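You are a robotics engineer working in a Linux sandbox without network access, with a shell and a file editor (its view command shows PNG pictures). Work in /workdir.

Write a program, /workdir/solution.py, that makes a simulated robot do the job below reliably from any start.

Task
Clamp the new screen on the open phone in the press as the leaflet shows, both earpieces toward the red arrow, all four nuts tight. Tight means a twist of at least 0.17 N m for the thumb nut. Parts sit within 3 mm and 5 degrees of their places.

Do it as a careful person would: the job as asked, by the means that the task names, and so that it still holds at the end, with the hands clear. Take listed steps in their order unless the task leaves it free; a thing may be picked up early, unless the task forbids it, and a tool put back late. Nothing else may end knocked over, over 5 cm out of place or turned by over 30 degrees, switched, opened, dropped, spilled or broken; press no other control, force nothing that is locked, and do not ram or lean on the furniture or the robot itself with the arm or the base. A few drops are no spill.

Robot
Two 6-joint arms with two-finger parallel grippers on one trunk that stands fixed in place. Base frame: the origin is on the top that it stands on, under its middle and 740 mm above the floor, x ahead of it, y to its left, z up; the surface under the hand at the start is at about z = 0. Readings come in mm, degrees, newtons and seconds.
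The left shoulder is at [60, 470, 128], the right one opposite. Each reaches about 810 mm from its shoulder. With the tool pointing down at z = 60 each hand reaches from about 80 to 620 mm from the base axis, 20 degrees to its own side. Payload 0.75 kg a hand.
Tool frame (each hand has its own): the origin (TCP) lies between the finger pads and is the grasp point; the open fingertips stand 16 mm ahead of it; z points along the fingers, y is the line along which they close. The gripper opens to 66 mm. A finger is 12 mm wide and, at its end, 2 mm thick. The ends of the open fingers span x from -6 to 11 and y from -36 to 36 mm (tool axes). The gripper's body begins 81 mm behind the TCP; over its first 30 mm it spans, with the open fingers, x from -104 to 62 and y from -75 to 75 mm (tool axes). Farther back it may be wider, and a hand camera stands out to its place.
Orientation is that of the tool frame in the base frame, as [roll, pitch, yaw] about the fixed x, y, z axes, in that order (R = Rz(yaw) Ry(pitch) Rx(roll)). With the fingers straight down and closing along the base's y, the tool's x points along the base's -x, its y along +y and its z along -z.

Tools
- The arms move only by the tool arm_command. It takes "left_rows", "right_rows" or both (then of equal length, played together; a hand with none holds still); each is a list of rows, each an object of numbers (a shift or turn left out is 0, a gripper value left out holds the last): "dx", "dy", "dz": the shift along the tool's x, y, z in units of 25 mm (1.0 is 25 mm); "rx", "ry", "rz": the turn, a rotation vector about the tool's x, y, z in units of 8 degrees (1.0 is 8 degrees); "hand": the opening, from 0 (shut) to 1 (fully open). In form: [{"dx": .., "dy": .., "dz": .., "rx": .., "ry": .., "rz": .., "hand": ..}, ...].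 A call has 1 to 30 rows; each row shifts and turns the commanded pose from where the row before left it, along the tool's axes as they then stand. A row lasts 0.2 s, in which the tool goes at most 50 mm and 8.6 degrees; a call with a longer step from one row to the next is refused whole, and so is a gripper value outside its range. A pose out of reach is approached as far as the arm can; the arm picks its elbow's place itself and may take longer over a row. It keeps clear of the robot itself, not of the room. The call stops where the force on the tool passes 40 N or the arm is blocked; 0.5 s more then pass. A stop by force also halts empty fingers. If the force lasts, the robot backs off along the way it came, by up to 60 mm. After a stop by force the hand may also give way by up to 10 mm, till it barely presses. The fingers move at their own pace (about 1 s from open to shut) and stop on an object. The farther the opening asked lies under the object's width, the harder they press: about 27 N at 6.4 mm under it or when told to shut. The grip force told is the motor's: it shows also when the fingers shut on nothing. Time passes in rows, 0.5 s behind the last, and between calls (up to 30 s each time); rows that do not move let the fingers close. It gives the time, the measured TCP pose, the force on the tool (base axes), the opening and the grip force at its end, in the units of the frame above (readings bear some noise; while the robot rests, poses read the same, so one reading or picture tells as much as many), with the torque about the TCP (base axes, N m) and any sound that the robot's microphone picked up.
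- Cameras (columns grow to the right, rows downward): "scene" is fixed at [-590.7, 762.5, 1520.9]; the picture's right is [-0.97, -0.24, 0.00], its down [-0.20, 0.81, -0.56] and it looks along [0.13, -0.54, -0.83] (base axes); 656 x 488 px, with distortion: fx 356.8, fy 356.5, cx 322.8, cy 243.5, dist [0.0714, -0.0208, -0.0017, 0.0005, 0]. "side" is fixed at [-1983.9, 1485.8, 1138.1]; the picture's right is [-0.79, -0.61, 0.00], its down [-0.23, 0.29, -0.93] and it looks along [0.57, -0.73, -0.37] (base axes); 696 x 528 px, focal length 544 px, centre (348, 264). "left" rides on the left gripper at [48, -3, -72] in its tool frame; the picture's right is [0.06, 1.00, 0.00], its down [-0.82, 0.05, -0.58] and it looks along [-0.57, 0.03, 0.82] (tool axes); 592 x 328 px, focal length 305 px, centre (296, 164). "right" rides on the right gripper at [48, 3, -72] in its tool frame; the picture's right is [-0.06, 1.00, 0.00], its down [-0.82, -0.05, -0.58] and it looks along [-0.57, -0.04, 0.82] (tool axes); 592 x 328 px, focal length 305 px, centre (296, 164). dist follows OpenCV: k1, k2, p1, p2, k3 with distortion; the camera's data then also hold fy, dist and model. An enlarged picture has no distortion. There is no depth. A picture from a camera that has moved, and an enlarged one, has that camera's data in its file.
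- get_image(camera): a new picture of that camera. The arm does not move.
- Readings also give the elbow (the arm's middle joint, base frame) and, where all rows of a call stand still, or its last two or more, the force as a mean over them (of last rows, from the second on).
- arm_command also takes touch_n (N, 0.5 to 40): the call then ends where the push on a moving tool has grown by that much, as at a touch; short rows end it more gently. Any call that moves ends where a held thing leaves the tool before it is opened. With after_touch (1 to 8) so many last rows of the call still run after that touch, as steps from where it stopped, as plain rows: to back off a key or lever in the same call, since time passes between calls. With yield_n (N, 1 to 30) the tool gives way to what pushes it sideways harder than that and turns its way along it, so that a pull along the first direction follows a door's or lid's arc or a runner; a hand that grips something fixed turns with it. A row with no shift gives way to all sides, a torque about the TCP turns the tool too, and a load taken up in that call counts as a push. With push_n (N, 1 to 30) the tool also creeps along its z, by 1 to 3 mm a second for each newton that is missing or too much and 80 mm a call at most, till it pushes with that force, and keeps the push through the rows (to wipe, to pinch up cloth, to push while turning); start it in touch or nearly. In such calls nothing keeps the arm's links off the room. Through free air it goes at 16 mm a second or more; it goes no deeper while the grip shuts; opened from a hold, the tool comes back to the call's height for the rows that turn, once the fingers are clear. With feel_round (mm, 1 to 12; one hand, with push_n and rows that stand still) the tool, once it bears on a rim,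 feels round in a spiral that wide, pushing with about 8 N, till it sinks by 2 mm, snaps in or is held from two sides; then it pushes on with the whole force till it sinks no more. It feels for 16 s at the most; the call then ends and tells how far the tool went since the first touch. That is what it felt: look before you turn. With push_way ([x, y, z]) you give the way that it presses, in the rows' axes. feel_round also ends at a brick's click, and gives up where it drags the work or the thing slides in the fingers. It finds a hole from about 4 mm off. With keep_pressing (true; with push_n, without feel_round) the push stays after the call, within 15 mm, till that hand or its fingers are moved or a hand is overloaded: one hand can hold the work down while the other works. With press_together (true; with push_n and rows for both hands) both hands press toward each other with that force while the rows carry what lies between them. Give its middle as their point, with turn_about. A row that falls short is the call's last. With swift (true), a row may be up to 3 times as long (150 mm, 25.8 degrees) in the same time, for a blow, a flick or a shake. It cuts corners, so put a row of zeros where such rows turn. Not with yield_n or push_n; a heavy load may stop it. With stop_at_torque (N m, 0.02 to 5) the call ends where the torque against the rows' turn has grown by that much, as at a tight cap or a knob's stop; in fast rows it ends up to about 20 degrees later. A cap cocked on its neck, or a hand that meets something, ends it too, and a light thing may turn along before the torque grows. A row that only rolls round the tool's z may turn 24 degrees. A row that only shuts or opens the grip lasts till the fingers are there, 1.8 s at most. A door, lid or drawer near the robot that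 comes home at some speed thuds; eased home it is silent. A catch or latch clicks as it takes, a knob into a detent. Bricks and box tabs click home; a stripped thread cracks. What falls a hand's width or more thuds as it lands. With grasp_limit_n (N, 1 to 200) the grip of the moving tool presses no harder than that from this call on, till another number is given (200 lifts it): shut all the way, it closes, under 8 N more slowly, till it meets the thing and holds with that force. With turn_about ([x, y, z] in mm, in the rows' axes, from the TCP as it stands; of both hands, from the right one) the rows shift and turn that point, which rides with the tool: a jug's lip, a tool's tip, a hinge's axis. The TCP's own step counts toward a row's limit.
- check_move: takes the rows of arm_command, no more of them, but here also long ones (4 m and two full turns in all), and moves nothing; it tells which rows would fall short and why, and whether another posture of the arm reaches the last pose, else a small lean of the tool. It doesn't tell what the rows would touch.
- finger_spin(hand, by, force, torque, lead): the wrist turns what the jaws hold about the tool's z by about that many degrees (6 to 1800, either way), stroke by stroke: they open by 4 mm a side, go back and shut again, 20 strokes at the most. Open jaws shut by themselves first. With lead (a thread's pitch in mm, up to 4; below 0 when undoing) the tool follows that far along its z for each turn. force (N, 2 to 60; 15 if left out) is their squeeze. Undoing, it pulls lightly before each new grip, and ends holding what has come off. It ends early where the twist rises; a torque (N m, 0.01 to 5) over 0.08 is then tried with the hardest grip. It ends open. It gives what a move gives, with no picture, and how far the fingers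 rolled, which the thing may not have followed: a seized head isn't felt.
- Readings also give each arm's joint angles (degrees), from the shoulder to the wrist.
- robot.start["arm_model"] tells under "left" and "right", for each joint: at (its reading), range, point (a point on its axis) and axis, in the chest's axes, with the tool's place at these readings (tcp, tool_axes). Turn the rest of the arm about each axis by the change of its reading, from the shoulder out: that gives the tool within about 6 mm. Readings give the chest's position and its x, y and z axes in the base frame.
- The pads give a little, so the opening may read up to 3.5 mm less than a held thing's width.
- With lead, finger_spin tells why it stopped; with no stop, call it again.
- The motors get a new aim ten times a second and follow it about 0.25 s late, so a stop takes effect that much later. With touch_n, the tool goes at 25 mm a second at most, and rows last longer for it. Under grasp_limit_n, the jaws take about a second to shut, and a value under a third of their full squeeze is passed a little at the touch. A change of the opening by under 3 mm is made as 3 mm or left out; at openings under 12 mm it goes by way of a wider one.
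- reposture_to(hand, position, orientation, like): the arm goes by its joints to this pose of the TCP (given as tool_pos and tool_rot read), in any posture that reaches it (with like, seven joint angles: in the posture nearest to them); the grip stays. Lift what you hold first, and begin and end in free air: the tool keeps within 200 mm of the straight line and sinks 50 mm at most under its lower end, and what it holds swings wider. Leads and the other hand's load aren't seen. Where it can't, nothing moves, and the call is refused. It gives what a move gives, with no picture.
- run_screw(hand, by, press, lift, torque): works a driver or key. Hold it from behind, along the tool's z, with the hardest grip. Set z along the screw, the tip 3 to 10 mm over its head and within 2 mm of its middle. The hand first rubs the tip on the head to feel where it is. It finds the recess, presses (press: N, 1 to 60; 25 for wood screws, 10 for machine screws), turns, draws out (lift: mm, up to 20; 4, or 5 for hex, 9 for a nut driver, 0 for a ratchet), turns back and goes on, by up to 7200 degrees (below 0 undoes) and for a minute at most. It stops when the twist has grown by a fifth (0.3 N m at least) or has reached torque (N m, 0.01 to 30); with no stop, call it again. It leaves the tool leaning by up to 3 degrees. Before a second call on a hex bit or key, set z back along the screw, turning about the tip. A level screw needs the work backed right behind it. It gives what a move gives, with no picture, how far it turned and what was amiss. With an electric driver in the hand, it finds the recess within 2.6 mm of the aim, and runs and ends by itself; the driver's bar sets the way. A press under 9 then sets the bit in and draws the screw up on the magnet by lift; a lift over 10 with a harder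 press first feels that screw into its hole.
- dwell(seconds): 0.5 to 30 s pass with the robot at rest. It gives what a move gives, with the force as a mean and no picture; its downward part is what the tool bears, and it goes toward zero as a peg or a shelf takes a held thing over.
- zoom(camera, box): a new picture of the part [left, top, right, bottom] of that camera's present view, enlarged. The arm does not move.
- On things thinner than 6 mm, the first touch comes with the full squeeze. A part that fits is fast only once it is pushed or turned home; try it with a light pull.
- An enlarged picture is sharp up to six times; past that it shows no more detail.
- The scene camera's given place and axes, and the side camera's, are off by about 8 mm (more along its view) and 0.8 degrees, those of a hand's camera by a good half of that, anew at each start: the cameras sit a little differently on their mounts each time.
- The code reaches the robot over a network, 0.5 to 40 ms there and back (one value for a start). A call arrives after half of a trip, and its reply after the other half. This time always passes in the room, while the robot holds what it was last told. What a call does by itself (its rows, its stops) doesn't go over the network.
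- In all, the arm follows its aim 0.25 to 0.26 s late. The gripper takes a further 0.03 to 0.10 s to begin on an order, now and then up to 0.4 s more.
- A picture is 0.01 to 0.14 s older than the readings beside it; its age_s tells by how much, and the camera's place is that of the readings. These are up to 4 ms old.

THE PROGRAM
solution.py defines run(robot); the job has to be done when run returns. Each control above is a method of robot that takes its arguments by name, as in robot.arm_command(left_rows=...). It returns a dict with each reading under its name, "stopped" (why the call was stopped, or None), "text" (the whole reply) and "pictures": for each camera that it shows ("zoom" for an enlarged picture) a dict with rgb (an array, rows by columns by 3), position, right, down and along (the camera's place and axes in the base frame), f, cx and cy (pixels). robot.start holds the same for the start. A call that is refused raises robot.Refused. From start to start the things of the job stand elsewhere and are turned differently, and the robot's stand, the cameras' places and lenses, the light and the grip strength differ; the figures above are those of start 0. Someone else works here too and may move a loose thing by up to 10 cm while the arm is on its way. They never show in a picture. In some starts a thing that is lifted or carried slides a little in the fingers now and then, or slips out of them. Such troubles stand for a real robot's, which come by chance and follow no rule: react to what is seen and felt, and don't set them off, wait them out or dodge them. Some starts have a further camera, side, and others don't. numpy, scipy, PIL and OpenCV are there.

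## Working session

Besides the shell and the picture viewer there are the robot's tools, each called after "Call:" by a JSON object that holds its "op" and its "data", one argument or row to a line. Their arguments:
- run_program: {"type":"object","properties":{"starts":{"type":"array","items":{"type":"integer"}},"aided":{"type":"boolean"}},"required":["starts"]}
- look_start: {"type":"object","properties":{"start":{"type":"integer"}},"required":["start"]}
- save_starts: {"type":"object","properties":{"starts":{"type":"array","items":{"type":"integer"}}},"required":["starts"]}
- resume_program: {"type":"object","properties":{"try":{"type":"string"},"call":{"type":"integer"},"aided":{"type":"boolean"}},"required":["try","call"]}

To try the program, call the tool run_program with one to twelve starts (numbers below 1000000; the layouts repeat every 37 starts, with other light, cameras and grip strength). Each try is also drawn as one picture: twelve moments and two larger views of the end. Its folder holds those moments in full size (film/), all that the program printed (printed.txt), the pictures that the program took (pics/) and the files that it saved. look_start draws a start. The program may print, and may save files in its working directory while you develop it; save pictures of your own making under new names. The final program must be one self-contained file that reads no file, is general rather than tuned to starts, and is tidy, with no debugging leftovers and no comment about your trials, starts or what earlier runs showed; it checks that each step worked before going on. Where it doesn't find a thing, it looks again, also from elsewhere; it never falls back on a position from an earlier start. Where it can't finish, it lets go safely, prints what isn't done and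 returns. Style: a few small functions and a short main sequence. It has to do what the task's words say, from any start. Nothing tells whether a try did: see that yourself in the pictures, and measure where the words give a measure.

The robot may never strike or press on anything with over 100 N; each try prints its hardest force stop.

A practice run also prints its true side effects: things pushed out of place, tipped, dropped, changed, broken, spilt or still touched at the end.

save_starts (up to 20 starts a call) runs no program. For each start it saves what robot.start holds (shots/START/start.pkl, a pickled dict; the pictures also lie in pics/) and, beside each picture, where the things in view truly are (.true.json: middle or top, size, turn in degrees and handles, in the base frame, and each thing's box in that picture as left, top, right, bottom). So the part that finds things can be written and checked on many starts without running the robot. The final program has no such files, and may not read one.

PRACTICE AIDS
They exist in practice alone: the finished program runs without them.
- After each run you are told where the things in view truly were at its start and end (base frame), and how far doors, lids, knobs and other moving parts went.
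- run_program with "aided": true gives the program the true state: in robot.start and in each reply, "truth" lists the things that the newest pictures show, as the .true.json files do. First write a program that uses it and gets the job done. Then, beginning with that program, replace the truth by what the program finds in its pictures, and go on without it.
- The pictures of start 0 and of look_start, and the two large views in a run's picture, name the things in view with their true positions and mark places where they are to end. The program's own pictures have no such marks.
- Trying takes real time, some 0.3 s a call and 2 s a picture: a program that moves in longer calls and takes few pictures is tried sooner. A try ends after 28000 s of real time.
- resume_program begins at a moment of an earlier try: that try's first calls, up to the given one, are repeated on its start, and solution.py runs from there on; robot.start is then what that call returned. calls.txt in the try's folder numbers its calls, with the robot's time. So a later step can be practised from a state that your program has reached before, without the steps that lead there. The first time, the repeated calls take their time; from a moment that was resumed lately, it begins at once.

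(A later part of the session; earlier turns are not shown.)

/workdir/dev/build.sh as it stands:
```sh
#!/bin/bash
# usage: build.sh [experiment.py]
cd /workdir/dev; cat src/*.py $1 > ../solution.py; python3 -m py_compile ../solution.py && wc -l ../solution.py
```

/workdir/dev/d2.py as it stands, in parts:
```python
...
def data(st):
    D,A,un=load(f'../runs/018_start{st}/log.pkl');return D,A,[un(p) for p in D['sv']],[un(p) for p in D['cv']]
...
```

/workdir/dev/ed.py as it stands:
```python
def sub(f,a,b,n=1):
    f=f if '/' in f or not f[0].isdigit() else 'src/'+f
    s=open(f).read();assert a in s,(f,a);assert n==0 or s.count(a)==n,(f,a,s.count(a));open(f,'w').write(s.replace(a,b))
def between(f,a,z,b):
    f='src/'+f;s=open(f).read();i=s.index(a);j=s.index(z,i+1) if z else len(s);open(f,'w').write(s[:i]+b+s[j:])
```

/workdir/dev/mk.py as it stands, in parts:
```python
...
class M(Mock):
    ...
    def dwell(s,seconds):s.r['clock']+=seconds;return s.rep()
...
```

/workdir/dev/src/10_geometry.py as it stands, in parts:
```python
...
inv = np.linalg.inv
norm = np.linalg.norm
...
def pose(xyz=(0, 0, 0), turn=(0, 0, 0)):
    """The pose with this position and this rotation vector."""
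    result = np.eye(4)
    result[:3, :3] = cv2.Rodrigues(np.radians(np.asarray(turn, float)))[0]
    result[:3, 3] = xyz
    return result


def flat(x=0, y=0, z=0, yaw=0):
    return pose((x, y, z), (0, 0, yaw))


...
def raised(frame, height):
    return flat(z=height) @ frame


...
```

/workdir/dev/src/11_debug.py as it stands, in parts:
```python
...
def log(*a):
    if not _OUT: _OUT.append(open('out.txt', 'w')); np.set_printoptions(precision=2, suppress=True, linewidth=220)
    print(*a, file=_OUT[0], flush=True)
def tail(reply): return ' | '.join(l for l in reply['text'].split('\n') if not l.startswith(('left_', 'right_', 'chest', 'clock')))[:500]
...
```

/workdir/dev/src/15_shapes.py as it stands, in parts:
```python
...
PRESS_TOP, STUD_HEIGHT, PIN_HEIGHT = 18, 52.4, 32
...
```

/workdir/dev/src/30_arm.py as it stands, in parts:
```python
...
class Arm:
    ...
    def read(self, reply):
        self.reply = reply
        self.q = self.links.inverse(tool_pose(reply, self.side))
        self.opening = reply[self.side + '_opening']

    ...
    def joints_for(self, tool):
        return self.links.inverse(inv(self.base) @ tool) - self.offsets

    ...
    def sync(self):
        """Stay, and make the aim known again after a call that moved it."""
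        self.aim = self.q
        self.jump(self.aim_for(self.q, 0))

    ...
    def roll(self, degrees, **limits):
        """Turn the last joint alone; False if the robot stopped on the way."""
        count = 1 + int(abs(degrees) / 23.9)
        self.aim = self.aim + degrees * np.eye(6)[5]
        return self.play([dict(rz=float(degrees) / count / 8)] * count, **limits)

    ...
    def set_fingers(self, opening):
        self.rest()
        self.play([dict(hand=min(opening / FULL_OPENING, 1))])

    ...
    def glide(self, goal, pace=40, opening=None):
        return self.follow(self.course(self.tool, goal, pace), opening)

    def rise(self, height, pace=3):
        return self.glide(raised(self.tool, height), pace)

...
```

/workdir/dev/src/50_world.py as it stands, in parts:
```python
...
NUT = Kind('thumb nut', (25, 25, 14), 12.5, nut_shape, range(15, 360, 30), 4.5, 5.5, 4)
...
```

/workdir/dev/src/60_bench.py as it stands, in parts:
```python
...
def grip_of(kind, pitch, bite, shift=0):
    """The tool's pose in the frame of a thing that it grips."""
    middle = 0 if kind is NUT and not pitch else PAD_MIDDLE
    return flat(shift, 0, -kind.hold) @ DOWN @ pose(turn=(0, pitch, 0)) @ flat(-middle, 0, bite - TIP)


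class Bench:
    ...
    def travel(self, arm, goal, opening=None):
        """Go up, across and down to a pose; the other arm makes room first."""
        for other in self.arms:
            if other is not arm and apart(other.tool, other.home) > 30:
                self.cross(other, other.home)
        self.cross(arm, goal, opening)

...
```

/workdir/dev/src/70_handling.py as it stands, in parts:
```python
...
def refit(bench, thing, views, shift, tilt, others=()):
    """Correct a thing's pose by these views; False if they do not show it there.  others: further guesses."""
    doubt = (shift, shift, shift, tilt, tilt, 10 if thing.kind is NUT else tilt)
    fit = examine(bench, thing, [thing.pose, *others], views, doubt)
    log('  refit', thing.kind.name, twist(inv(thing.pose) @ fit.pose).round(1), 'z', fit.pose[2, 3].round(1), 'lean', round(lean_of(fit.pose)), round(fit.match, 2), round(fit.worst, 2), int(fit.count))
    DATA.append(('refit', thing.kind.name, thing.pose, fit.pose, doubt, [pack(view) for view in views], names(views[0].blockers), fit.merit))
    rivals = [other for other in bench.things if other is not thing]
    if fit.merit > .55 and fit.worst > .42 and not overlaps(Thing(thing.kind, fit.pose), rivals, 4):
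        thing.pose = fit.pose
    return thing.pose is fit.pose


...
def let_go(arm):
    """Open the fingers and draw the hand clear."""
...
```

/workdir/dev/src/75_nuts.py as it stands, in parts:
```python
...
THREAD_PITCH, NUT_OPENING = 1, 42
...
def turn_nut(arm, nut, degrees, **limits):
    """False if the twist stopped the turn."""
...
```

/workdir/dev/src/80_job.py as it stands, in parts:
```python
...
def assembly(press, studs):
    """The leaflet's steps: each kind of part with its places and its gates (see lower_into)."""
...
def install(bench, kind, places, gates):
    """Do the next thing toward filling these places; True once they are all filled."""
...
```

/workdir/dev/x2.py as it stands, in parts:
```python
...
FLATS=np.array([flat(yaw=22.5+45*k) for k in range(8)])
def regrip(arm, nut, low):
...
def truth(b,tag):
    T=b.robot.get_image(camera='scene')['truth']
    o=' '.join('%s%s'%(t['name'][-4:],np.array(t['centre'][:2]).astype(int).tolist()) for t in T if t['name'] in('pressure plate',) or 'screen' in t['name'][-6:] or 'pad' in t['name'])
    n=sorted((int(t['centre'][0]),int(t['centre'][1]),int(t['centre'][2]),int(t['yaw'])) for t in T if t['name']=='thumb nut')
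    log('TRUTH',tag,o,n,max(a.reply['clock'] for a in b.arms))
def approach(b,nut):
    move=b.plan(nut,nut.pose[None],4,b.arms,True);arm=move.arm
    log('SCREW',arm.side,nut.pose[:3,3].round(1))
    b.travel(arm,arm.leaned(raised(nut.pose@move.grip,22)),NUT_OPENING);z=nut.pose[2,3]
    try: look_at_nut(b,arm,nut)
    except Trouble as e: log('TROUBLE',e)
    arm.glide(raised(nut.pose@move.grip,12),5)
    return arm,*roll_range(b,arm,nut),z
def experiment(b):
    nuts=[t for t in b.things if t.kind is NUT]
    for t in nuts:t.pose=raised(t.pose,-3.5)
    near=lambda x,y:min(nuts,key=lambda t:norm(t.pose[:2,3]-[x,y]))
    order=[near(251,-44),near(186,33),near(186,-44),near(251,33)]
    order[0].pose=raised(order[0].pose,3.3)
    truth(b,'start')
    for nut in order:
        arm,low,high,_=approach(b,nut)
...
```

```bash
cd /workdir/dev; cat > n1.py <<'E'
import re,numpy as np,itertools
from scipy.optimize import least_squares,nnls
np.set_printoptions(precision=2,suppress=True,linewidth=200)
L=[l for l in open('../runs/021_start16/out.txt') if l.startswith(('TQ','SCREW'))]
P={'251-':0,'185+':1,'185-':2,'251+':3};XY=np.array([[1,-1],[-1,1],[-1,-1],[1,1]])  # across, along
u=np.zeros(4);data=[]
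for l in L:
    if l[0]=='S':
        v=[float(x) for x in re.findall(r'-?\d+\.?\d*',l)];i=P['%d%s'%(v[0],'+' if v[1]>0 else '-')];side=l[6]
    else:
        t=[float(x) for x in l.split('op')[0].split()[4:]];u0=u[i]
        for k,x in enumerate(t):
            u[i]=u0+((k+1)*7.5-max(x-.1,0)*12)/360
            if x<.48: data.append((i,u.copy(),x,side=='l'))
        if t[-1]>.48:u[i]-=2/360
def loads(u,p):
    c,h,a,b=np.abs(p[4:8]);C=c*np.eye(4)+h+a*np.outer(XY[:,0],XY[:,0])+b*np.outer(XY[:,1],XY[:,1])
    R=np.linalg.cholesky(C).T;return nnls(R,np.linalg.solve(R.T,u-p[:4]))[0]
def res(p): return np.array([loads(u,p)[i]+p[8]+p[9]*s-x for i,u,x,s in data])
if __name__=='__main__':
  for seed in range(4):
    r=np.random.default_rng(seed);p0=np.r_[.45+r.normal(size=4)*.1,.3,.4,.3,.3,.07,0]
    f=least_squares(res,p0);print(f.x,'rms %.3f'%np.sqrt(np.mean(f.fun**2)),'sd',np.sqrt(np.diag(np.linalg.inv(f.jac.T@f.jac)))[:8]*.035)
  p=f.x;print('final u',u,'minus u0',u-p[:4],'loads',loads(u,p))
  last=None
  for (i,uu,x,s),nx in zip(data,data[1:]+[(9,)]):
    if nx[0]!=i: print(i,uu-p[:4],loads(uu,p),'read',x)
  for d in(.3,.4,.5,.6,.7):print(d,loads(p[:4]+d,p))
E
python3 n1.py
```

```text
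[ 0.27  0.37  0.63  0.3   0.26  0.97  0.51 -0.18  0.06  0.  ] rms 0.037 sd [0.02 0.02 0.03 0.03 0.07 0.07 0.11 0.04]
[ 0.27  0.36  0.63  0.28  0.13  1.07  0.67 -0.2   0.07  0.  ] rms 0.037 sd [0.02 0.03 0.03 0.02 0.07 0.06 0.14 0.03]
[0.27 0.37 0.63 0.3  0.26 0.97 0.53 0.18 0.06 0.  ] rms 0.037 sd [0.02 0.03 0.03 0.03 0.07 0.07 0.11 0.04]
[0.27 0.37 0.63 0.3  0.26 0.97 0.51 0.18 0.06 0.  ] rms 0.037 sd [0.02 0.02 0.03 0.03 0.07 0.07 0.11 0.04]
final u [0.96 1.07 1.43 1.09] minus u0 [0.69 0.7  0.8  0.8 ] loads [0.   0.   0.36 0.36]
0 [-0.02 -0.37 -0.63 -0.3 ] [0. 0. 0. 0.] read 0.05
1 [-0.02 -0.12 -0.63 -0.3 ] [0. 0. 0. 0.] read 0.09
2 [-0.02 -0.12 -0.38 -0.3 ] [0. 0. 0. 0.] read 0.06
3 [-0.02 -0.12 -0.38 -0.05] [0. 0. 0. 0.] read 0.06
0 [ 0.23 -0.12 -0.38 -0.05] [0.12 0.   0.   0.  ] read 0.21
1 [ 0.23  0.13 -0.38 -0.05] [0.11 0.05 0.   0.  ] read 0.11
2 [ 0.23  0.13 -0.13 -0.05] [0.11 0.05 0.   0.  ] read 0.03
3 [ 0.23  0.13 -0.13  0.2 ] [0.09 0.04 0.   0.03] read 0.11
0 [ 0.47  0.13 -0.13  0.2 ] [0.24 0.03 0.   0.  ] read 0.36
1 [ 0.47  0.38 -0.13  0.2 ] [0.22 0.16 0.   0.  ] read 0.21
2 [0.47 0.38 0.12 0.2 ] [0.22 0.16 0.   0.  ] read 0.06
3 [0.47 0.38 0.12 0.45] [0.18 0.15 0.   0.07] read 0.09
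0 [0.5  0.38 0.12 0.45] [0.21 0.15 0.   0.04] read 0.43
1 [0.5  0.62 0.12 0.45] [0.22 0.29 0.   0.  ] read 0.35
2 [0.5  0.62 0.37 0.45] [0.22 0.29 0.   0.  ] read 0.07
3 [0.5  0.62 0.37 0.69] [0.06 0.23 0.   0.24] read 0.33
1 [0.5  0.69 0.37 0.69] [0.07 0.28 0.   0.22] read 0.31
2 [0.5  0.7  0.62 0.69] [0.   0.15 0.18 0.28] read 0.18
3 [0.5  0.7  0.62 0.79] [0.   0.13 0.19 0.34] read 0.41
2 [0.5  0.7  0.79 0.79] [0.   0.01 0.36 0.36] read 0.45
0 [0.69 0.7  0.79 0.79] [0.   0.01 0.36 0.36] read 0.1
2 [0.69 0.7  0.8  0.79] [0.   0.   0.37 0.36] read 0.46
3 [0.69 0.7  0.8  0.8 ] [0.   0.   0.36 0.36] read 0.46
0.3 [0.07 0.07 0.07 0.07]
0.4 [0.1 0.1 0.1 0.1]
0.5 [0.12 0.12 0.12 0.12]
0.6 [0.14 0.14 0.14 0.14]
0.7 [0.17 0.17 0.17 0.17]
```

```bash
cd /workdir/runs; ls -la --time-style=full-iso 021_start16 | cut -c20-; ls -la --time-style=full-iso 021_start16/pics | sed -n '4,8p;$p' | cut -c20-; grep -n "STOCK" 019_start16/out.txt | head -2 | cut -c1-300;  grep -m3 -n "PICK" 019_start16/out.txt; awk '$2>95 && $2<125' 019_start16/calls.txt | head -40 | tr '\n' ';'
```

```text
 agent     4096 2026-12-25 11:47:35.871387095 +0000 .
 agent     4096 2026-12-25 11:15:02.955315717 +0000 ..
 agent    56963 1970-01-01 00:00:00.000000000 +0000 calls.txt
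 agent     4096 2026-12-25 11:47:35.723387089 +0000 film
 agent  1235369 1970-01-01 00:00:00.000000000 +0000 film.png
 agent 18370969 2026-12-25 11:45:59.355383567 +0000 log.pkl
 agent    19506 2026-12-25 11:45:59.339383566 +0000 out.txt
 agent     4096 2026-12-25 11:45:59.326332978 +0000 pics
 agent        0 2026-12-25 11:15:03.496909924 +0000 printed.txt
 agent    92012 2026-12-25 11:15:02.964484805 +0000 solution.py
agent    273 1970-01-01 00:00:00.000000000 +0000 1351_scene.json
agent 432214 1970-01-01 00:00:00.000000000 +0000 1351_scene.png
agent    193 1970-01-01 00:00:00.000000000 +0000 1355_zoom.json
agent 219484 1970-01-01 00:00:00.000000000 +0000 1355_zoom.png
agent    273 1970-01-01 00:00:00.000000000 +0000 1462_scene.json
agent 428342 1970-01-01 00:00:00.000000000 +0000 2417_scene.png
75:STOCK [('bed', 234, 333, 18, 0), ('hone', 180, 215, 17, 0), ('reen', 261, 216, 16, 0), ('pad', 336, 215, 18, 0), (' bar', 304, 122, 5, 0), (' bar', 226, -384, 5, 0), ('late', 124, -176, 4, 0), (' nut', 300, -107, 7, 0), (' nut', 251, -296, 8, 0), (' nut', 301, -19, 7, 0), (' nut', 65, -78, 7, 0)]
334:STOCK [(' bar', 304, 122, 5, 0), (' bar', 226, -384, 5, 0), (' nut', 301, -20, 7, 0), (' nut', 299, -107, 7, 0), (' nut', 251, -296, 8, 0), (' nut', 65, -78, 7, 0), ('late', 218, -5, 48, 0)] missing []
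76:PICK guide pin right 153.3
99:PICK guide pin right 220.2
121:PICK guide pin right 262.4
68 96.9 s arm_command;69 97.6 s arm_command;70 98.3 s arm_command;71 98.3 s get_image;72 100.0 s arm_command;73 100.8 s arm_command;74 100.8 s get_image;75 103.1 s arm_command;76 103.8 s arm_command;77 103.8 s get_image;78 105.5 s arm_command;79 106.2 s arm_command;80 106.2 s get_image;81 108.5 s arm_command;82 109.2 s arm_command;83 109.2 s get_image;84 111.3 s arm_command;85 112.0 s arm_command;86 112.0 s get_image;87 114.0 s arm_command;88 114.7 s arm_command;89 114.7 s get_image;90 116.8 s arm_command;91 117.6 s arm_command;92 117.6 s get_image;93 119.5 s arm_command;94 120.2 s arm_command;95 120.2 s get_image;96 124.2 s arm_command;
```

```bash
cd /workdir/dev; awk '$2>150 && $2<156' ../runs/019_start16/calls.txt | tr '\n' ';'; python3 - <<'E'
s=open('x2.py').read()
s=s[:s.index('def experiment')].replace('DONE=8','DONE=0')+'''
def stepping(arm,size,count,tag,stop=9):
    tq=[]
    for i in range(count):
        arm.roll(size);tq.append(arm.reply[arm.side+'_ft_torque'][2])
        if abs(tq[-1])>stop:break
    log(tag,*tq,'op',arm.opening,'q6',arm.q[5]);return abs(tq[-1])>stop
def experiment(b):
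    screw0=screw
    globals()['screw']=lambda *a:None
    places=assembly(b.press,b.studs)[-1]
    install(b,NUT,[places[1][int(np.argmin([norm(p[:2,3]-[186,-44]) for p in places[1]]))]],places[2])
    nut=[t for t in b.things if t.seated][0];truth(b,'placed')
    arm,low,high,_=approach(b,nut);stopped=False
    for k in range(11):
        regrip(arm,nut,low)
        if not turn_nut(arm,nut,high-arm.q[5],stop_at_torque=.2): stopped=True;break
    let_go(arm);truth(b,'run down')
    arm,low,high,_=approach(b,nut)
    regrip(arm,nut,0);stepping(arm,4,15,'FWD',.45);arm.read(b.robot.dwell(seconds=2));stepping(arm,-2,14,'UNDO');stepping(arm,4,15,'FWD',.45)
    arm.set_fingers(NUT_OPENING);arm.read(b.robot.dwell(seconds=5));arm.set_fingers(0);stepping(arm,-2,10,'UNDO');stepping(arm,-20,3,'UNDO')
    log(b.robot.get_image(camera=arm.side)['truth'])
    r=b.robot.finger_spin(hand=arm.side,by=200,force=30,torque=.3,lead=1);log('SPIN',tail(r));arm.read(r);arm.sync()
    truth(b,'spun');let_go(arm)
    arm,low,high,_=approach(b,nut);regrip(arm,nut,0);stepping(arm,-2,10,'UNDO');let_go(arm);truth(b,'end')
'''
open('x3.py','w').write(s)
E
python3 mkres.py 019_start16 x3.py
```

```text
121 150.3 s arm_command;122 150.3 s get_image;123 152.6 s arm_command;124 153.3 s arm_command;125 153.3 s get_image;1633 ../solution.py
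```

Call:
{"op": "resume_program", "data": {
  "try": "019_start16",
  "call": 125,
  "aided": true
}}

```text
start 16: the program ran to its end; ended at 212 s after 51 calls; force stops 0; side effects: none; picture: runs/022_start16/film.png
truly, at the start (base frame, mm): press bed middle [233.0, 333.0, 18.0], turned 0.0 degrees; open phone middle [180.0, 214.0, 18.0], turned -90.0 degrees; new screen middle [261.0, 215.0, 15.0], turned -91.0 degrees; press pad middle [336.0, 214.0, 18.0], turned -90.0 degrees; pressure plate middle [123.0, -176.0, 4.0], turned -136.0 degrees; guide pin middle [348.0, -174.0, 26.0], turned 90.0 degrees; guide pin middle [348.0, -212.0, 26.0], turned 90.0 degrees; guide pin middle [348.0, -250.0, 26.0], turned 90.0 degrees; guide pin middle [348.0, -288.0, 26.0], turned 90.0 degrees; clamp bar middle [303.0, 121.0, 5.0], turned -90.0 degrees; clamp bar middle [226.0, -384.0, 5.0], turned -80.0 degrees; thumb nut middle [65.0, -79.0, 7.0], turned 164.0 degrees; thumb nut middle [300.0, -20.0, 7.0], turned -26.0 degrees; thumb nut middle [251.0, -297.0, 7.0], turned -60.0 degrees; thumb nut middle [299.0, -108.0, 7.0], turned 0.0 degrees; leaflet middle [485.0, 25.0, 133.0], turned -90.0 degrees
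truly, at the end (base frame, mm): press bed middle [233.0, 333.0, 18.0], turned 0.0 degrees; open phone middle [180.0, 214.0, 18.0], turned -90.0 degrees; new screen middle [261.0, 215.0, 15.0], turned -91.0 degrees; press pad middle [336.0, 214.0, 18.0], turned -90.0 degrees; pressure plate middle [123.0, -176.0, 4.0], turned -136.0 degrees; guide pin middle [348.0, -174.0, 26.0], turned 90.0 degrees; guide pin middle [348.0, -212.0, 26.0], turned 90.0 degrees; guide pin middle [348.0, -250.0, 26.0], turned 90.0 degrees; guide pin middle [348.0, -288.0, 26.0], turned 90.0 degrees; clamp bar middle [303.0, 121.0, 5.0], turned -90.0 degrees; clamp bar middle [226.0, -384.0, 5.0], turned -80.0 degrees; thumb nut middle [65.0, -79.0, 7.0], turned 164.0 degrees; thumb nut middle [185.0, -44.0, 74.0], turned 102.0 degrees; thumb nut middle [251.0, -297.0, 7.0], turned -60.0 degrees; thumb nut middle [299.0, -108.0, 7.0], turned 0.0 degrees; leaflet middle [485.0, 25.0, 133.0], turned -90.0 degrees
olution.py", line 1577, in run
    try: experiment(b)
         ~~~~~~~~~~^^^
  File "solution.py", line 1620, in experiment
    install(b,NUT,[places[1][int(np.argmin([norm(p[:2,3]-[186,-44]) for p in places[1]]))]],places[2])
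    ~~~~~~~^^^^^^^^^^^^^^^^^^^^^^^^^^^^^^^^^^^^^^^^^^^^^^^^^^^^^^^^^^^^^^^^^^^^^^^^^^^^^^^^^^^^^^^^^^^
  File "solution.py", line 1488, in install
    raise Trouble('the %s does not sit in its place' % kind.name)
<run_path>.Trouble: the thumb nut does not sit in its place
```

```bash
cd /workdir/runs; grep -E "TRUTH|FWD|UNDO|SCREW|nut \[|regrip|TROUBLE|Error|STOP|turn|SPIN|SOUND|^\[" 022_start16/out.txt | cut -c1-420
```

```text
  refit thumb nut [-0.4  0.1  0.6  0.2 -0.4  3. ] z 14.3 lean 0 0.78 0.78 50
  sits thumb nut [117.1  -6.2 -67.5   0.1  -0.4 -11.4]
  refit thumb nut [ 0.2 -0.1  0.4 -0.3 -0.2  0.5] z 14.7 lean 1 0.84 0.78 107
   turn 166 True q6 164 tq 0.02 op 22.2 [-0.4 -0.3 -0.5] [1.3, -7.7, 9.0] 206.4
  refit thumb nut [ 0.3 -0.3 -0.2 -0.1 -0.4 -1.1] z 81.3 lean 0 0.58 0.58 37
```

```bash
cd /workdir/dev; cat g1.py; grep "refit thumb" ../runs/021_start16/out.txt | awk '{print NR-1, $(NF-2), $NF}' | tr '\n' ';'
```

```text
from lib import *
K={k.name:k for k in PARTS+[PRESS,STUD,RACK,TRAY,LEAFLET,TABLE]}
def show(run,kind,sel,path='/tmp/a.png',cols=3,scale=1,gamma=.7):
    D,A,un=load(f'../runs/{run}/log.pkl');R=[d for d in D['data'] if d[0] in('refit','hold') and (kind is None or d[1]==kind)];ims=[]
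    print(len(R),[(i,d[0][0]) for i,d in enumerate(R)][:60])
    for i in sel:
        if i>=len(R):break
        d=R[i];v=un(d[5][-1]);s=scale*520/v.rgb.shape[1];im=draw(v,K[d[1]].shape,d[3],s,gamma=gamma)
        ims.append(cv2.putText(im,'%d %s %s %.2f'%(i,d[0],d[1][-5:],d[7]),(4,16),0,.55,(255,0,255),2))
    sheet(ims,cols,path)
if __name__=='__main__': show(sys.argv[1],None if sys.argv[2]=='-' else sys.argv[2],eval(sys.argv[3]),cols=int(sys.argv[4]) if len(sys.argv)>4 else 3,scale=float(sys.argv[5]) if len(sys.argv)>5 else 1)
0 0.62 40;1 0.55 35;2 0.83 53;3 0.62 40;4 0.83 53;5 0.62 40;6 0.91 58;7 0.66 42;8 0.83 53;9 0.62 40;10 0.89 57;11 0.7 45;12 0.88 56;13 0.78 50;14 0.86 55;15 0.67 43;16 0.83 53;17 0.7 45;18 0.91 58;19 0.67 43;20 0.75 48;21 0.89 57;22 0.66 42;23 0.89 57;24 0.61 39;25 0.77 49;26 0.83 53;27 0.55 35;28 0.64 41;29 0.77 49;
```

```bash
cd /workdir/dev; python3 g1.py 021_start16 'thumb nut' '[0,1,2,3,5,6,24,27,28]' 3 1.2 >/dev/null
```

```text
(no output)
```

View /tmp/a.png

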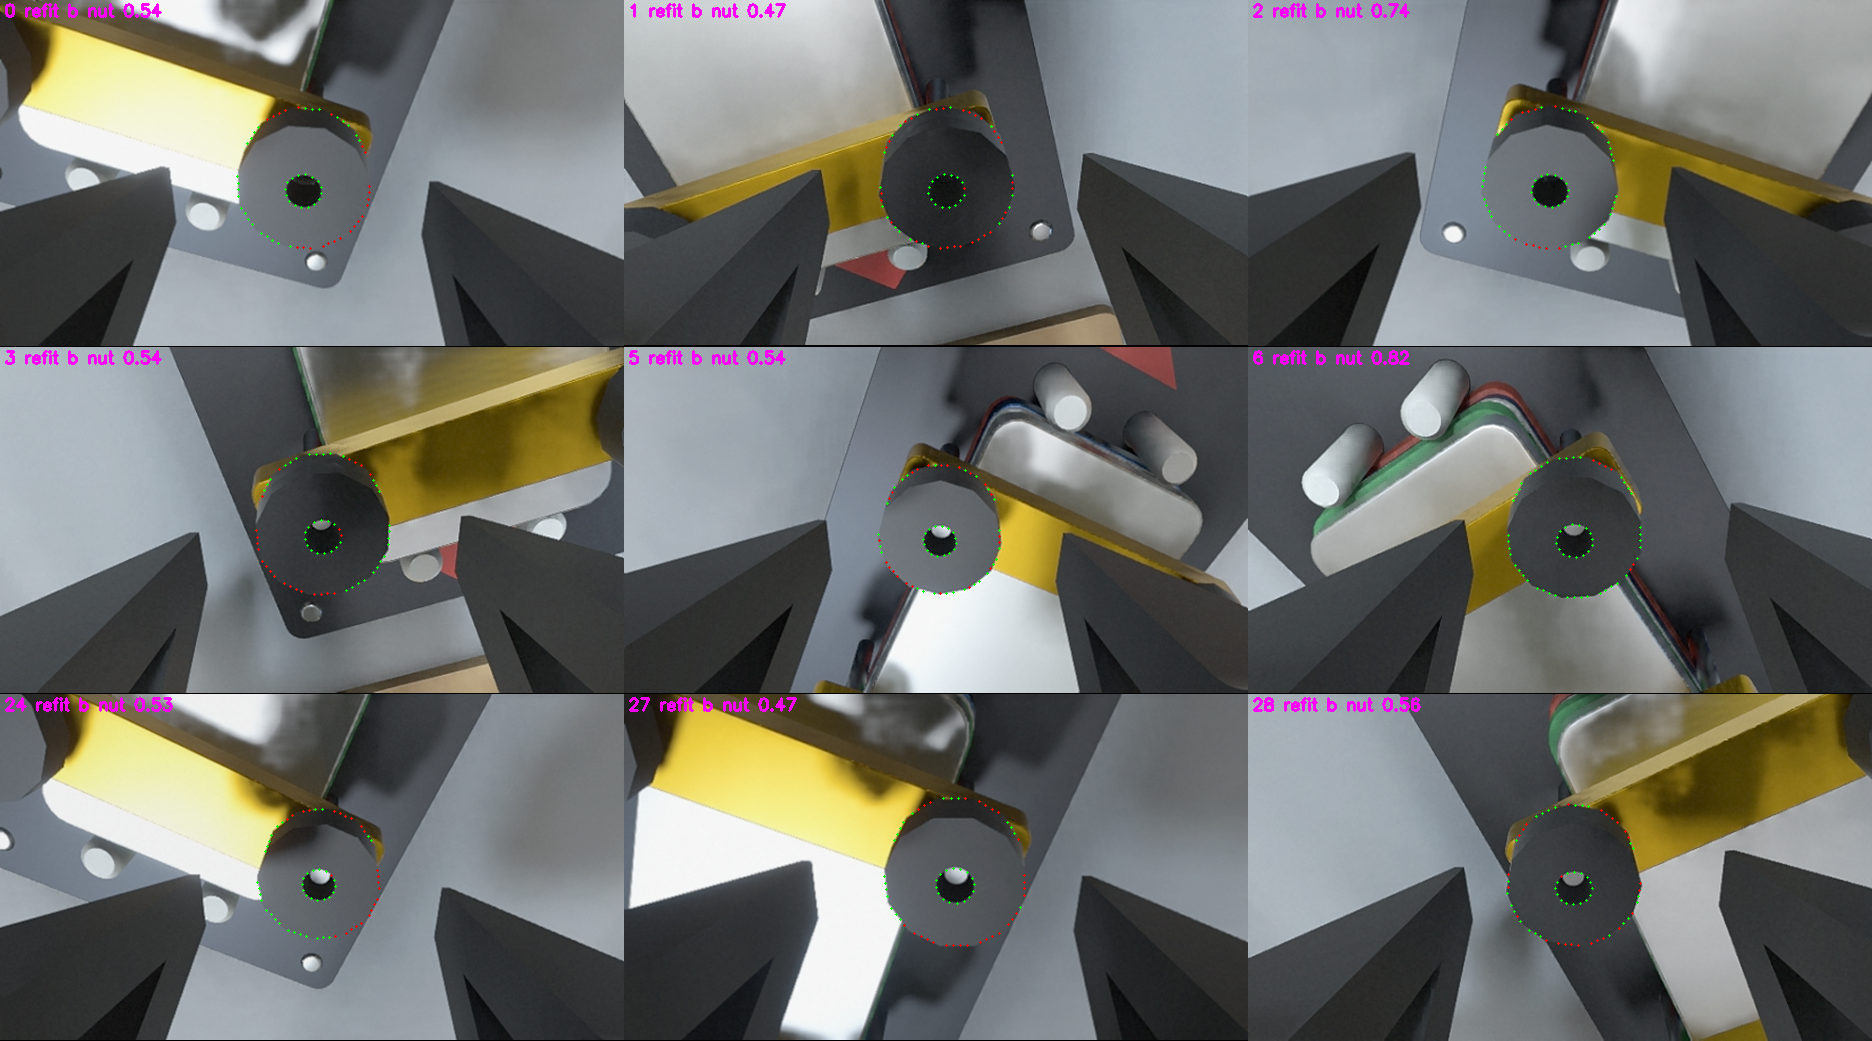

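```bash
cd /workdir/dev; python3 - <<'E'
from ed import *
sub('70_handling.py',"""    if fit.merit > .55 and fit.worst > .42 and""","""    least = .35 if thing.kind is NUT and fit.pose[2, 3] > STUD_HEIGHT else .55  # little contrast against the press
    if fit.merit > least and fit.worst > least - .13 and""")
E
python3 mkres.py 019_start16 x3.py
```

```text
1634 ../solution.py
```

Call:
{"op": "resume_program", "data": {
  "try": "019_start16",
  "call": 125,
  "aided": true
}}

```text
start 16: the program ran to its end; ended at 441 s after 253 calls; force stops 0; side effects: none; picture: runs/023_start16/film.png
truly, at the start (base frame, mm): press bed middle [233.0, 333.0, 18.0], turned 0.0 degrees; open phone middle [180.0, 214.0, 18.0], turned -90.0 degrees; new screen middle [261.0, 215.0, 15.0], turned -91.0 degrees; press pad middle [336.0, 214.0, 18.0], turned -90.0 degrees; pressure plate middle [123.0, -176.0, 4.0], turned -136.0 degrees; guide pin middle [348.0, -174.0, 26.0], turned 90.0 degrees; guide pin middle [348.0, -212.0, 26.0], turned 90.0 degrees; guide pin middle [348.0, -250.0, 26.0], turned 90.0 degrees; guide pin middle [348.0, -288.0, 26.0], turned 90.0 degrees; clamp bar middle [303.0, 121.0, 5.0], turned -90.0 degrees; clamp bar middle [226.0, -384.0, 5.0], turned -80.0 degrees; thumb nut middle [65.0, -79.0, 7.0], turned 164.0 degrees; thumb nut middle [300.0, -20.0, 7.0], turned -26.0 degrees; thumb nut middle [251.0, -297.0, 7.0], turned -60.0 degrees; thumb nut middle [299.0, -108.0, 7.0], turned 0.0 degrees; leaflet middle [485.0, 25.0, 133.0], turned -90.0 degrees
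truly, at the end (base frame, mm): press bed middle [233.0, 333.0, 18.0], turned 0.0 degrees; open phone middle [180.0, 214.0, 18.0], turned -90.0 degrees; new screen middle [261.0, 215.0, 15.0], turned -91.0 degrees; press pad middle [336.0, 214.0, 18.0], turned -90.0 degrees; pressure plate middle [123.0, -176.0, 4.0], turned -136.0 degrees; guide pin middle [348.0, -174.0, 26.0], turned 90.0 degrees; guide pin middle [348.0, -212.0, 26.0], turned 90.0 degrees; guide pin middle [348.0, -250.0, 26.0], turned 90.0 degrees; guide pin middle [348.0, -288.0, 26.0], turned 90.0 degrees; clamp bar middle [303.0, 121.0, 5.0], turned -90.0 degrees; clamp bar middle [226.0, -384.0, 5.0], turned -80.0 degrees; thumb nut middle [65.0, -79.0, 7.0], turned 164.0 degrees; thumb nut middle [185.0, -44.0, 69.0], turned -72.0 degrees; leaflet middle [485.0, 25.0, 133.0], turned -90.0 degrees
```

```bash
cd /workdir/runs; grep -E "TRUTH|FWD|UNDO|SCREW|nut \[|regrip|TROUBLE|Error|STOP|turn|SPIN|SOUND|^\[" 023_start16/out.txt | grep -v "refit\|sits" | cut -c1-420
```

```text
   turn 164 True q6 164 tq 0.05 op 22.2 [-0.9 -0.2 -4.3] [1.3, -8.8, 8.2] 213.9
TRUTH placed reen[261, 215]  pad[336, 214] late[123, -176] [(65, -79, 7, 164), (185, -44, 74, 103), (251, -297, 7, -60), (299, -108, 7, 0)] 218.8
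SCREW left [185.8 -43.6  81.5]
  nut [ 0.17  0.27 11.05] yaw 12.9 ray [-20.  44. 101.]
  regrip 23.5 q6 -139
  regrip 23.3 q6 -124
  regrip 22.0 q6 -154
   turn 318 True q6 164 tq -0.01 op 22.0 [-0.5  0.3  0.2] [-3.6, 12.4, -2.4] 250.6
  regrip 22.0 q6 -150
   turn 315 True q6 165 tq 0.03 op 22.0 [ 0.6  0.6 -1.4] [-2.4, 8.1, -1.3] 263.5
  regrip 22.0 q6 -151
   turn 315 True q6 164 tq 0.02 op 22.0 [ 0.   0.4 -0.2] [2.3, -10.2, 2.6] 276.1
  regrip 22.0 q6 -150
   turn 314 True q6 164 tq 0.0 op 22.0 [ 0.1  0.  -0.1] [-2.3, 6.5, -0.2] 288.9
  regrip 22.0 q6 -151
   turn 315 True q6 164 tq 0.0 op 22.0 [-0.2 -1.4  1.1] [-2.0, 14.3, -2.2] 301.6
  regrip 22.0 q6 -151
   turn 315 True q6 165 tq 0.0 op 22.0 [-0.4 -0.6 -1. ] [4.5, -20.3, 7.4] 314.8
  regrip 22.0 q6 -151
STOP stopped in row 7 (left hand): the torque grew by the amount asked; the commanded pose is n [182.81 -42.09  83.81] 331.1
   turn 107 False q6 -44 tq 0.09 op 22.2 [-3.2  1.2  1.5] [-3.7, 14.9, -1.7] 331.8
TRUTH run down reen[261, 215]  pad[336, 214] late[123, -176] [(65, -79, 7, 164), (185, -44, 69, -91), (251, -297, 7, -60), (299, -108, 7, 0)] 336.0
SCREW right [185.8 -43.6  75.9]
  nut [-0.17  0.39  5.66] yaw 28.9 ray [-14. -45. 103.]
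  regrip 22.0 q6 5
FWD 0.42 0.6 op 22.4 q6 10.588937813105408
UNDO 0.06 -0.11 -0.12 -0.28 -0.36 -0.3 -0.33 -0.32 -0.31 -0.31 -0.18 -0.25 -0.23 -0.11 op 22.0 q6 -14.012170593512138
FWD 0.21 0.29 0.28 0.37 0.37 0.44 0.58 op 22.4 q6 10.694877954898853
UNDO -0.15 -0.24 -0.25 -0.35 -0.34 -0.37 -0.38 -0.29 -0.28 -0.28 op 22.0 q6 -8.029756864923328
UNDO -0.1 -0.08 -0.1 op 22.0 q6 -68.16097202845513
[{'name': 'press bed', 'centre': [233.0, 333.0, 18.0], 'size': [122.0, 58.0, 8.0], 'yaw': 0.0, 'tilt': 0, 'foot_top_z': [14.0, 22.0]}, {'name': 'open phone', 'centre': [180.0, 214.0, 18.0], 'size': [122.0, 58.0, 8.0], 'yaw': -90.0, 'tilt': 0, 'foot_top_z': [14.0, 22.0]}, {'name': 'new screen', 'centre': [261.0, 215.0, 15.0], 'size': [122.0, 58.0, 3.0], 'yaw': -91.0, 'tilt': 0, 'foot_top_z': [14.0, 17.0]}, {'name': 'p
SPIN fingers rolled: 75.0 | strokes: 2 | stopped: the twist at the wrist rose to the torque asked for
TRUTH spun reen[261, 215]  pad[336, 214] late[123, -176] [(65, -79, 7, 164), (185, -44, 69, -91)] 415.4
SCREW right [185.8 -43.6  76.1]
  nut [-0.04  0.51  5.48] yaw 29.5 ray [-10. -48.  97.]
  regrip 22.0 q6 4
UNDO -0.36 -0.35 -0.35 -0.33 -0.35 -0.3 -0.27 -0.26 -0.21 -0.11 op 22.0 q6 -14.907614034362563
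TRUTH end reen[261, 215]  pad[336, 214] late[123, -176] [(65, -79, 7, 164), (185, -44, 69, -72)] 440.8
```

```bash
cd /workdir/dev; python3 - <<'E'
s=open('x2.py').read()
s=s[:s.index('def experiment')]+'''
def stepping(arm,nut,size,count,tag,stop=9):
    tq=[];q=arm.q[5]
    for i in range(count):
        arm.roll(size);tq.append(arm.reply[arm.side+'_ft_torque'][2])
        if abs(tq[-1])>stop:break
    d=arm.q[5]-q
    if nut: nut.pose=nut.pose@flat(z=-d/360,yaw=-d);nut.total+=d
    log(tag,*tq,'op',arm.opening,'q6 %.0f'%arm.q[5]);return abs(tq[-1])>stop
def fix(b,arm,nut):
    T=b.robot.get_image(camera=arm.side)['truth'];t=min((t for t in T if t['name']=='thumb nut'),key=lambda t:norm(np.array(t['centre'][:2])-nut.pose[:2,3]))
    e=(nut.yaw0-nut.total-t['yaw']+180)%360-180;nut.total+=e
    nut.pose=flat(*nut.pose[:3,3],t['yaw'])
    log('TOTAL',nut.tag,'depth %.2f'%((nut.total-nut.contact)/360),'yaw',t['yaw'],'corr %.0f'%e,[(t['name'][-4:],t['centre'][:2]) for t in T if t['name']=='pressure plate'],arm.reply['clock'])
def go(b,nut):
    arm=nut.arm;tools=nut.pose@FLATS@grip_of(NUT,0,NUT.bite);tool=tools[abs(arm.joints_for(tools)[:,5]+100).argmin()]
    b.travel(arm,raised(tool,22),NUT_OPENING);fix(b,arm,nut);arm.glide(raised(tool,12),5);return arm
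def leave(arm): arm.set_fingers(NUT_OPENING);arm.rise(25,8)
def probe(b,nut,after=0):
    arm=go(b,nut);regrip(arm,nut,-130);stepping(arm,nut,-2,8,'UNDO '+nut.tag);stepping(arm,nut,2,8+after,'FWD '+nut.tag,.5);leave(arm)
def experiment(b):
    nuts=[t for t in b.things if t.kind is NUT]
    for t in nuts:t.pose=raised(t.pose,-3.6)
    near=lambda x,y:min(nuts,key=lambda t:norm(t.pose[:2,3]-[x,y]))
    order=A,B,C,D=[near(251,-44),near(186,33),near(186,-44),near(251,33)]
    A.pose=raised(A.pose,3.2)
    for n,tag,y,c in zip(order,'ABCD',(79+1720,165,139,30),(1814,628,650,611)): n.tag,n.yaw0,n.contact,n.total,n.arm=tag,y,c,0,b.arms[0]
    for depth in(0,.3,.52,.67):
        for nut in order:
            arm=go(b,nut);want=nut.contact+depth*360
            while want-nut.total>4:
                regrip(arm,nut,-161);left=want-nut.total;fast=min(left-(28 if depth else 0),164-arm.q[5])
                q=arm.q[5];turn_nut(arm,nut,fast);nut.total+=arm.q[5]-q
                if depth: stepping(arm,nut,4,7,'TQ %s %.2f'%(nut.tag,depth),.5);break
            leave(arm)
    stepping(arm,None,2,10,'FREE');stepping(arm,None,-2,10,'FREE');stepping(arm,None,4,10,'FREE')
    for nut in order: probe(b,nut)
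    probe(b,D,8)
    for nut in order[:3]: probe(b,nut)
    for nut in order: go(b,nut);leave(arm)
'''
open('x4.py','w').write(s)
E
python3 mkres.py 019_start16 x4.py
```

```text
1649 ../solution.py
```

Call:
{"op": "resume_program", "data": {
  "try": "019_start16",
  "call": 1286,
  "aided": true
}}

```text
start 16: the program ran to its end; ended at 2154 s after 785 calls; force stops 0; side effects: none; picture: runs/024_start16/film.png
truly, at the start (base frame, mm): press bed middle [233.0, 333.0, 18.0], turned 0.0 degrees; open phone middle [180.0, 214.0, 18.0], turned -90.0 degrees; new screen middle [261.0, 215.0, 15.0], turned -91.0 degrees; press pad middle [336.0, 214.0, 18.0], turned -90.0 degrees; pressure plate middle [123.0, -176.0, 4.0], turned -136.0 degrees; guide pin middle [348.0, -174.0, 26.0], turned 90.0 degrees; guide pin middle [348.0, -212.0, 26.0], turned 90.0 degrees; guide pin middle [348.0, -250.0, 26.0], turned 90.0 degrees; guide pin middle [348.0, -288.0, 26.0], turned 90.0 degrees; clamp bar middle [303.0, 121.0, 5.0], turned -90.0 degrees; clamp bar middle [226.0, -384.0, 5.0], turned -80.0 degrees; thumb nut middle [65.0, -79.0, 7.0], turned 164.0 degrees; thumb nut middle [300.0, -20.0, 7.0], turned -26.0 degrees; thumb nut middle [251.0, -297.0, 7.0], turned -60.0 degrees; thumb nut middle [299.0, -108.0, 7.0], turned 0.0 degrees; leaflet middle [485.0, 25.0, 133.0], turned -90.0 degrees
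truly, at the end (base frame, mm): press bed middle [219.0, -6.0, 21.0], turned -90.0 degrees; open phone middle [219.0, -5.0, 29.0], turned -90.0 degrees; new screen middle [218.0, -6.0, 35.0], turned -90.0 degrees; press pad middle [219.0, -7.0, 40.0], turned -90.0 degrees; pressure plate middle [217.0, -5.0, 48.0], turned -90.0 degrees; guide pin middle [233.0, -73.0, 28.0], turned 150.0 degrees; guide pin middle [203.0, 61.0, 28.0], turned 120.0 degrees; guide pin middle [204.0, -73.0, 28.0], turned 150.0 degrees; guide pin middle [233.0, 61.0, 28.0], turned 150.0 degrees; clamp bar middle [219.0, 33.0, 57.0], turned -90.0 degrees; clamp bar middle [218.0, -44.0, 57.0], turned -90.0 degrees; thumb nut middle [251.0, -44.0, 69.0], turned 108.0 degrees; thumb nut middle [185.0, -44.0, 69.0], turned -28.0 degrees; thumb nut middle [251.0, 32.0, 69.0], turned -114.0 degrees; thumb nut middle [185.0, 32.0, 69.0], turned 19.0 degrees; leaflet middle [485.0, 25.0, 133.0], turned -90.0 degrees
```

```bash
cd /workdir/runs; grep -E "TOTAL|FWD|UNDO|TQ|FREE|TROUBLE|Error|STOP|SOUND" 024_start16/out.txt | cut -c1-200
```

```text
TOTAL A depth -4.96 yaw -31.0 corr 30 [('late', [218.0, -5.0])] 1452.7
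TOTAL B depth -1.74 yaw 165.0 corr 0 [('late', [218.0, -5.0])] 1544.0
TOTAL C depth -1.81 yaw 139.0 corr 0 [('late', [218.0, -5.0])] 1581.2
TOTAL D depth -1.70 yaw 30.0 corr 0 [('late', [218.0, -5.0])] 1623.5
TOTAL A depth 0.00 yaw -15.0 corr 1 [('late', [218.0, -5.0])] 1663.6
TQ A 0.30 0.1 0.1 0.16 0.16 0.23 0.17 0.27 op 22.0 q6 -17
TOTAL B depth -0.00 yaw -102.0 corr -0 [('late', [218.0, -5.0])] 1685.7
TQ B 0.30 0.14 0.12 0.13 0.12 0.13 0.17 0.14 op 22.0 q6 -8
TOTAL C depth 0.00 yaw -151.0 corr 0 [('late', [218.0, -5.0])] 1707.5
TQ C 0.30 0.08 0.08 0.07 0.16 0.14 0.08 0.12 op 22.0 q6 -53
TOTAL D depth -0.01 yaw 142.0 corr -2 [('late', [218.0, -5.0])] 1727.3
TQ D 0.30 0.07 0.09 0.07 0.13 0.1 0.1 0.14 op 22.0 q6 -32
TOTAL A depth 0.24 yaw -100.0 corr -22 [('late', [218.0, -5.0])] 1748.5
TQ A 0.52 0.18 0.23 0.19 0.29 0.22 0.28 0.23 op 22.0 q6 -28
TOTAL B depth 0.30 yaw 150.0 corr -0 [('late', [218.0, -5.0])] 1769.4
TQ B 0.52 0.23 0.2 0.28 0.23 0.23 0.25 0.28 op 22.0 q6 -65
TOTAL C depth 0.25 yaw 118.0 corr -17 [('late', [217.0, -5.0])] 1789.1
TQ C 0.52 0.08 0.14 0.06 0.11 0.2 0.15 0.16 op 22.0 q6 -64
TOTAL D depth 0.30 yaw 32.0 corr -0 [('late', [217.0, -5.0])] 1809.5
TQ D 0.52 0.18 0.24 0.17 0.2 0.24 0.19 0.27 op 22.0 q6 -44
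TOTAL A depth 0.29 yaw -119.0 corr -82 [('late', [217.0, -5.0])] 1829.8
TQ A 0.67 0.16 0.2 0.15 0.18 0.21 0.2 0.25 op 22.2 q6 -18
TOTAL B depth 0.49 yaw 82.0 corr -11 [('late', [217.0, -5.0])] 1852.8
TQ B 0.67 0.29 0.27 0.23 0.28 0.3 0.32 0.33 op 22.0 q6 -56
TOTAL C depth 0.41 yaw 60.0 corr -37 [('late', [217.0, -5.0])] 1872.4
TQ C 0.67 0.09 0.12 0.13 0.18 0.15 0.18 0.19 op 22.0 q6 -55
TOTAL D depth 0.49 yaw -38.0 corr -9 [('late', [217.0, -5.0])] 1891.9
TQ D 0.67 0.18 0.2 0.27 0.23 0.31 0.27 0.29 op 22.0 q6 -79
FREE 0.03 0.04 0.02 0.04 0.07 0.1 0.04 0.04 0.08 0.07 op 42.0 q6 -59
FREE 0.01 -0.02 -0.07 -0.04 0.0 -0.06 -0.04 -0.07 -0.06 -0.08 op 42.0 q6 -79
FREE 0.05 0.02 0.07 -0.02 0.03 0.0 0.03 0.0 -0.01 0.02 op 42.0 q6 -39
TOTAL A depth 0.66 yaw 107.0 corr -2 [('late', [217.0, -5.0])] 1932.8
UNDO A -0.06 -0.04 -0.08 -0.11 -0.08 -0.11 -0.06 -0.1 op 22.0 q6 -127
FWD A 0.01 0.06 0.01 0.08 0.07 0.04 0.07 0.1 op 22.0 q6 -111
TOTAL B depth 0.66 yaw 18.0 corr -1 [('late', [217.0, -5.0])] 1957.1
UNDO B -0.16 -0.15 -0.12 -0.11 -0.06 -0.1 -0.1 -0.07 op 22.0 q6 -117
FWD B 0.12 0.09 0.16 0.14 0.17 0.16 0.23 0.2 op 22.0 q6 -103
TOTAL C depth 0.67 yaw -31.0 corr -0 [('late', [217.0, -5.0])] 1981.7
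UNDO C -0.25 -0.3 -0.24 -0.28 -0.25 -0.24 -0.28 -0.27 op 22.0 q6 -115
FWD C 0.15 0.26 0.26 0.3 0.28 0.32 0.28 0.36 op 22.0 q6 -102
TOTAL D depth 0.67 yaw -101.0 corr -0 [('late', [217.0, -5.0])] 2006.9
UNDO D -0.28 -0.26 -0.29 -0.24 -0.21 -0.18 -0.22 -0.22 op 22.0 q6 -139
FWD D 0.24 0.27 0.29 0.31 0.32 0.28 0.25 0.33 op 22.0 q6 -125
TOTAL D depth 0.66 yaw -100.0 corr 0 [('late', [217.0, -5.0])] 2032.1
UNDO D -0.26 -0.24 -0.25 -0.21 -0.22 -0.2 -0.2 -0.24 op 22.0 q6 -141
FWD D 0.22 0.27 0.24 0.28 0.27 0.27 0.3 0.33 0.33 0.31 0.26 0.3 0.33 0.32 0.33 0.35 op 22.0 q6 -111
TOTAL A depth 0.66 yaw 107.0 corr 0 [('late', [217.0, -5.0])] 2062.3
UNDO A -0.08 -0.11 -0.06 -0.11 -0.03 -0.09 -0.08 -0.06 op 22.0 q6 -126
FWD A 0.08 0.05 0.06 0.08 0.09 0.07 0.09 0.06 op 22.0 q6 -111
TOTAL B depth 0.66 yaw 18.0 corr 1 [('late', [217.0, -5.0])] 2086.3
UNDO B -0.13 -0.12 -0.1 -0.1 -0.09 -0.03 -0.05 -0.05 op 22.0 q6 -117
FWD B 0.12 0.08 0.11 0.1 0.11 0.11 0.16 0.2 op 22.0 q6 -103
TOTAL C depth 0.66 yaw -29.0 corr -1 [('late', [217.0, -5.0])] 2110.1
UNDO C -0.22 -0.28 -0.31 -0.28 -0.29 -0.21 -0.25 -0.24 op 22.0 q6 -117
FWD C 0.28 0.27 0.28 0.3 0.28 0.34 0.34 0.34 op 22.0 q6 -103
TOTAL A depth 0.66 yaw 108.0 corr -1 [('late', [217.0, -5.0])] 2134.0
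TOTAL B depth 0.66 yaw 19.0 corr -0 [('late', [217.0, -5.0])] 2139.5
TOTAL C depth 0.66 yaw -28.0 corr 0 [('late', [217.0, -5.0])] 2145.0
TOTAL D depth 0.70 yaw -114.0 corr -0 [('late', [217.0, -5.0])] 2150.4
```

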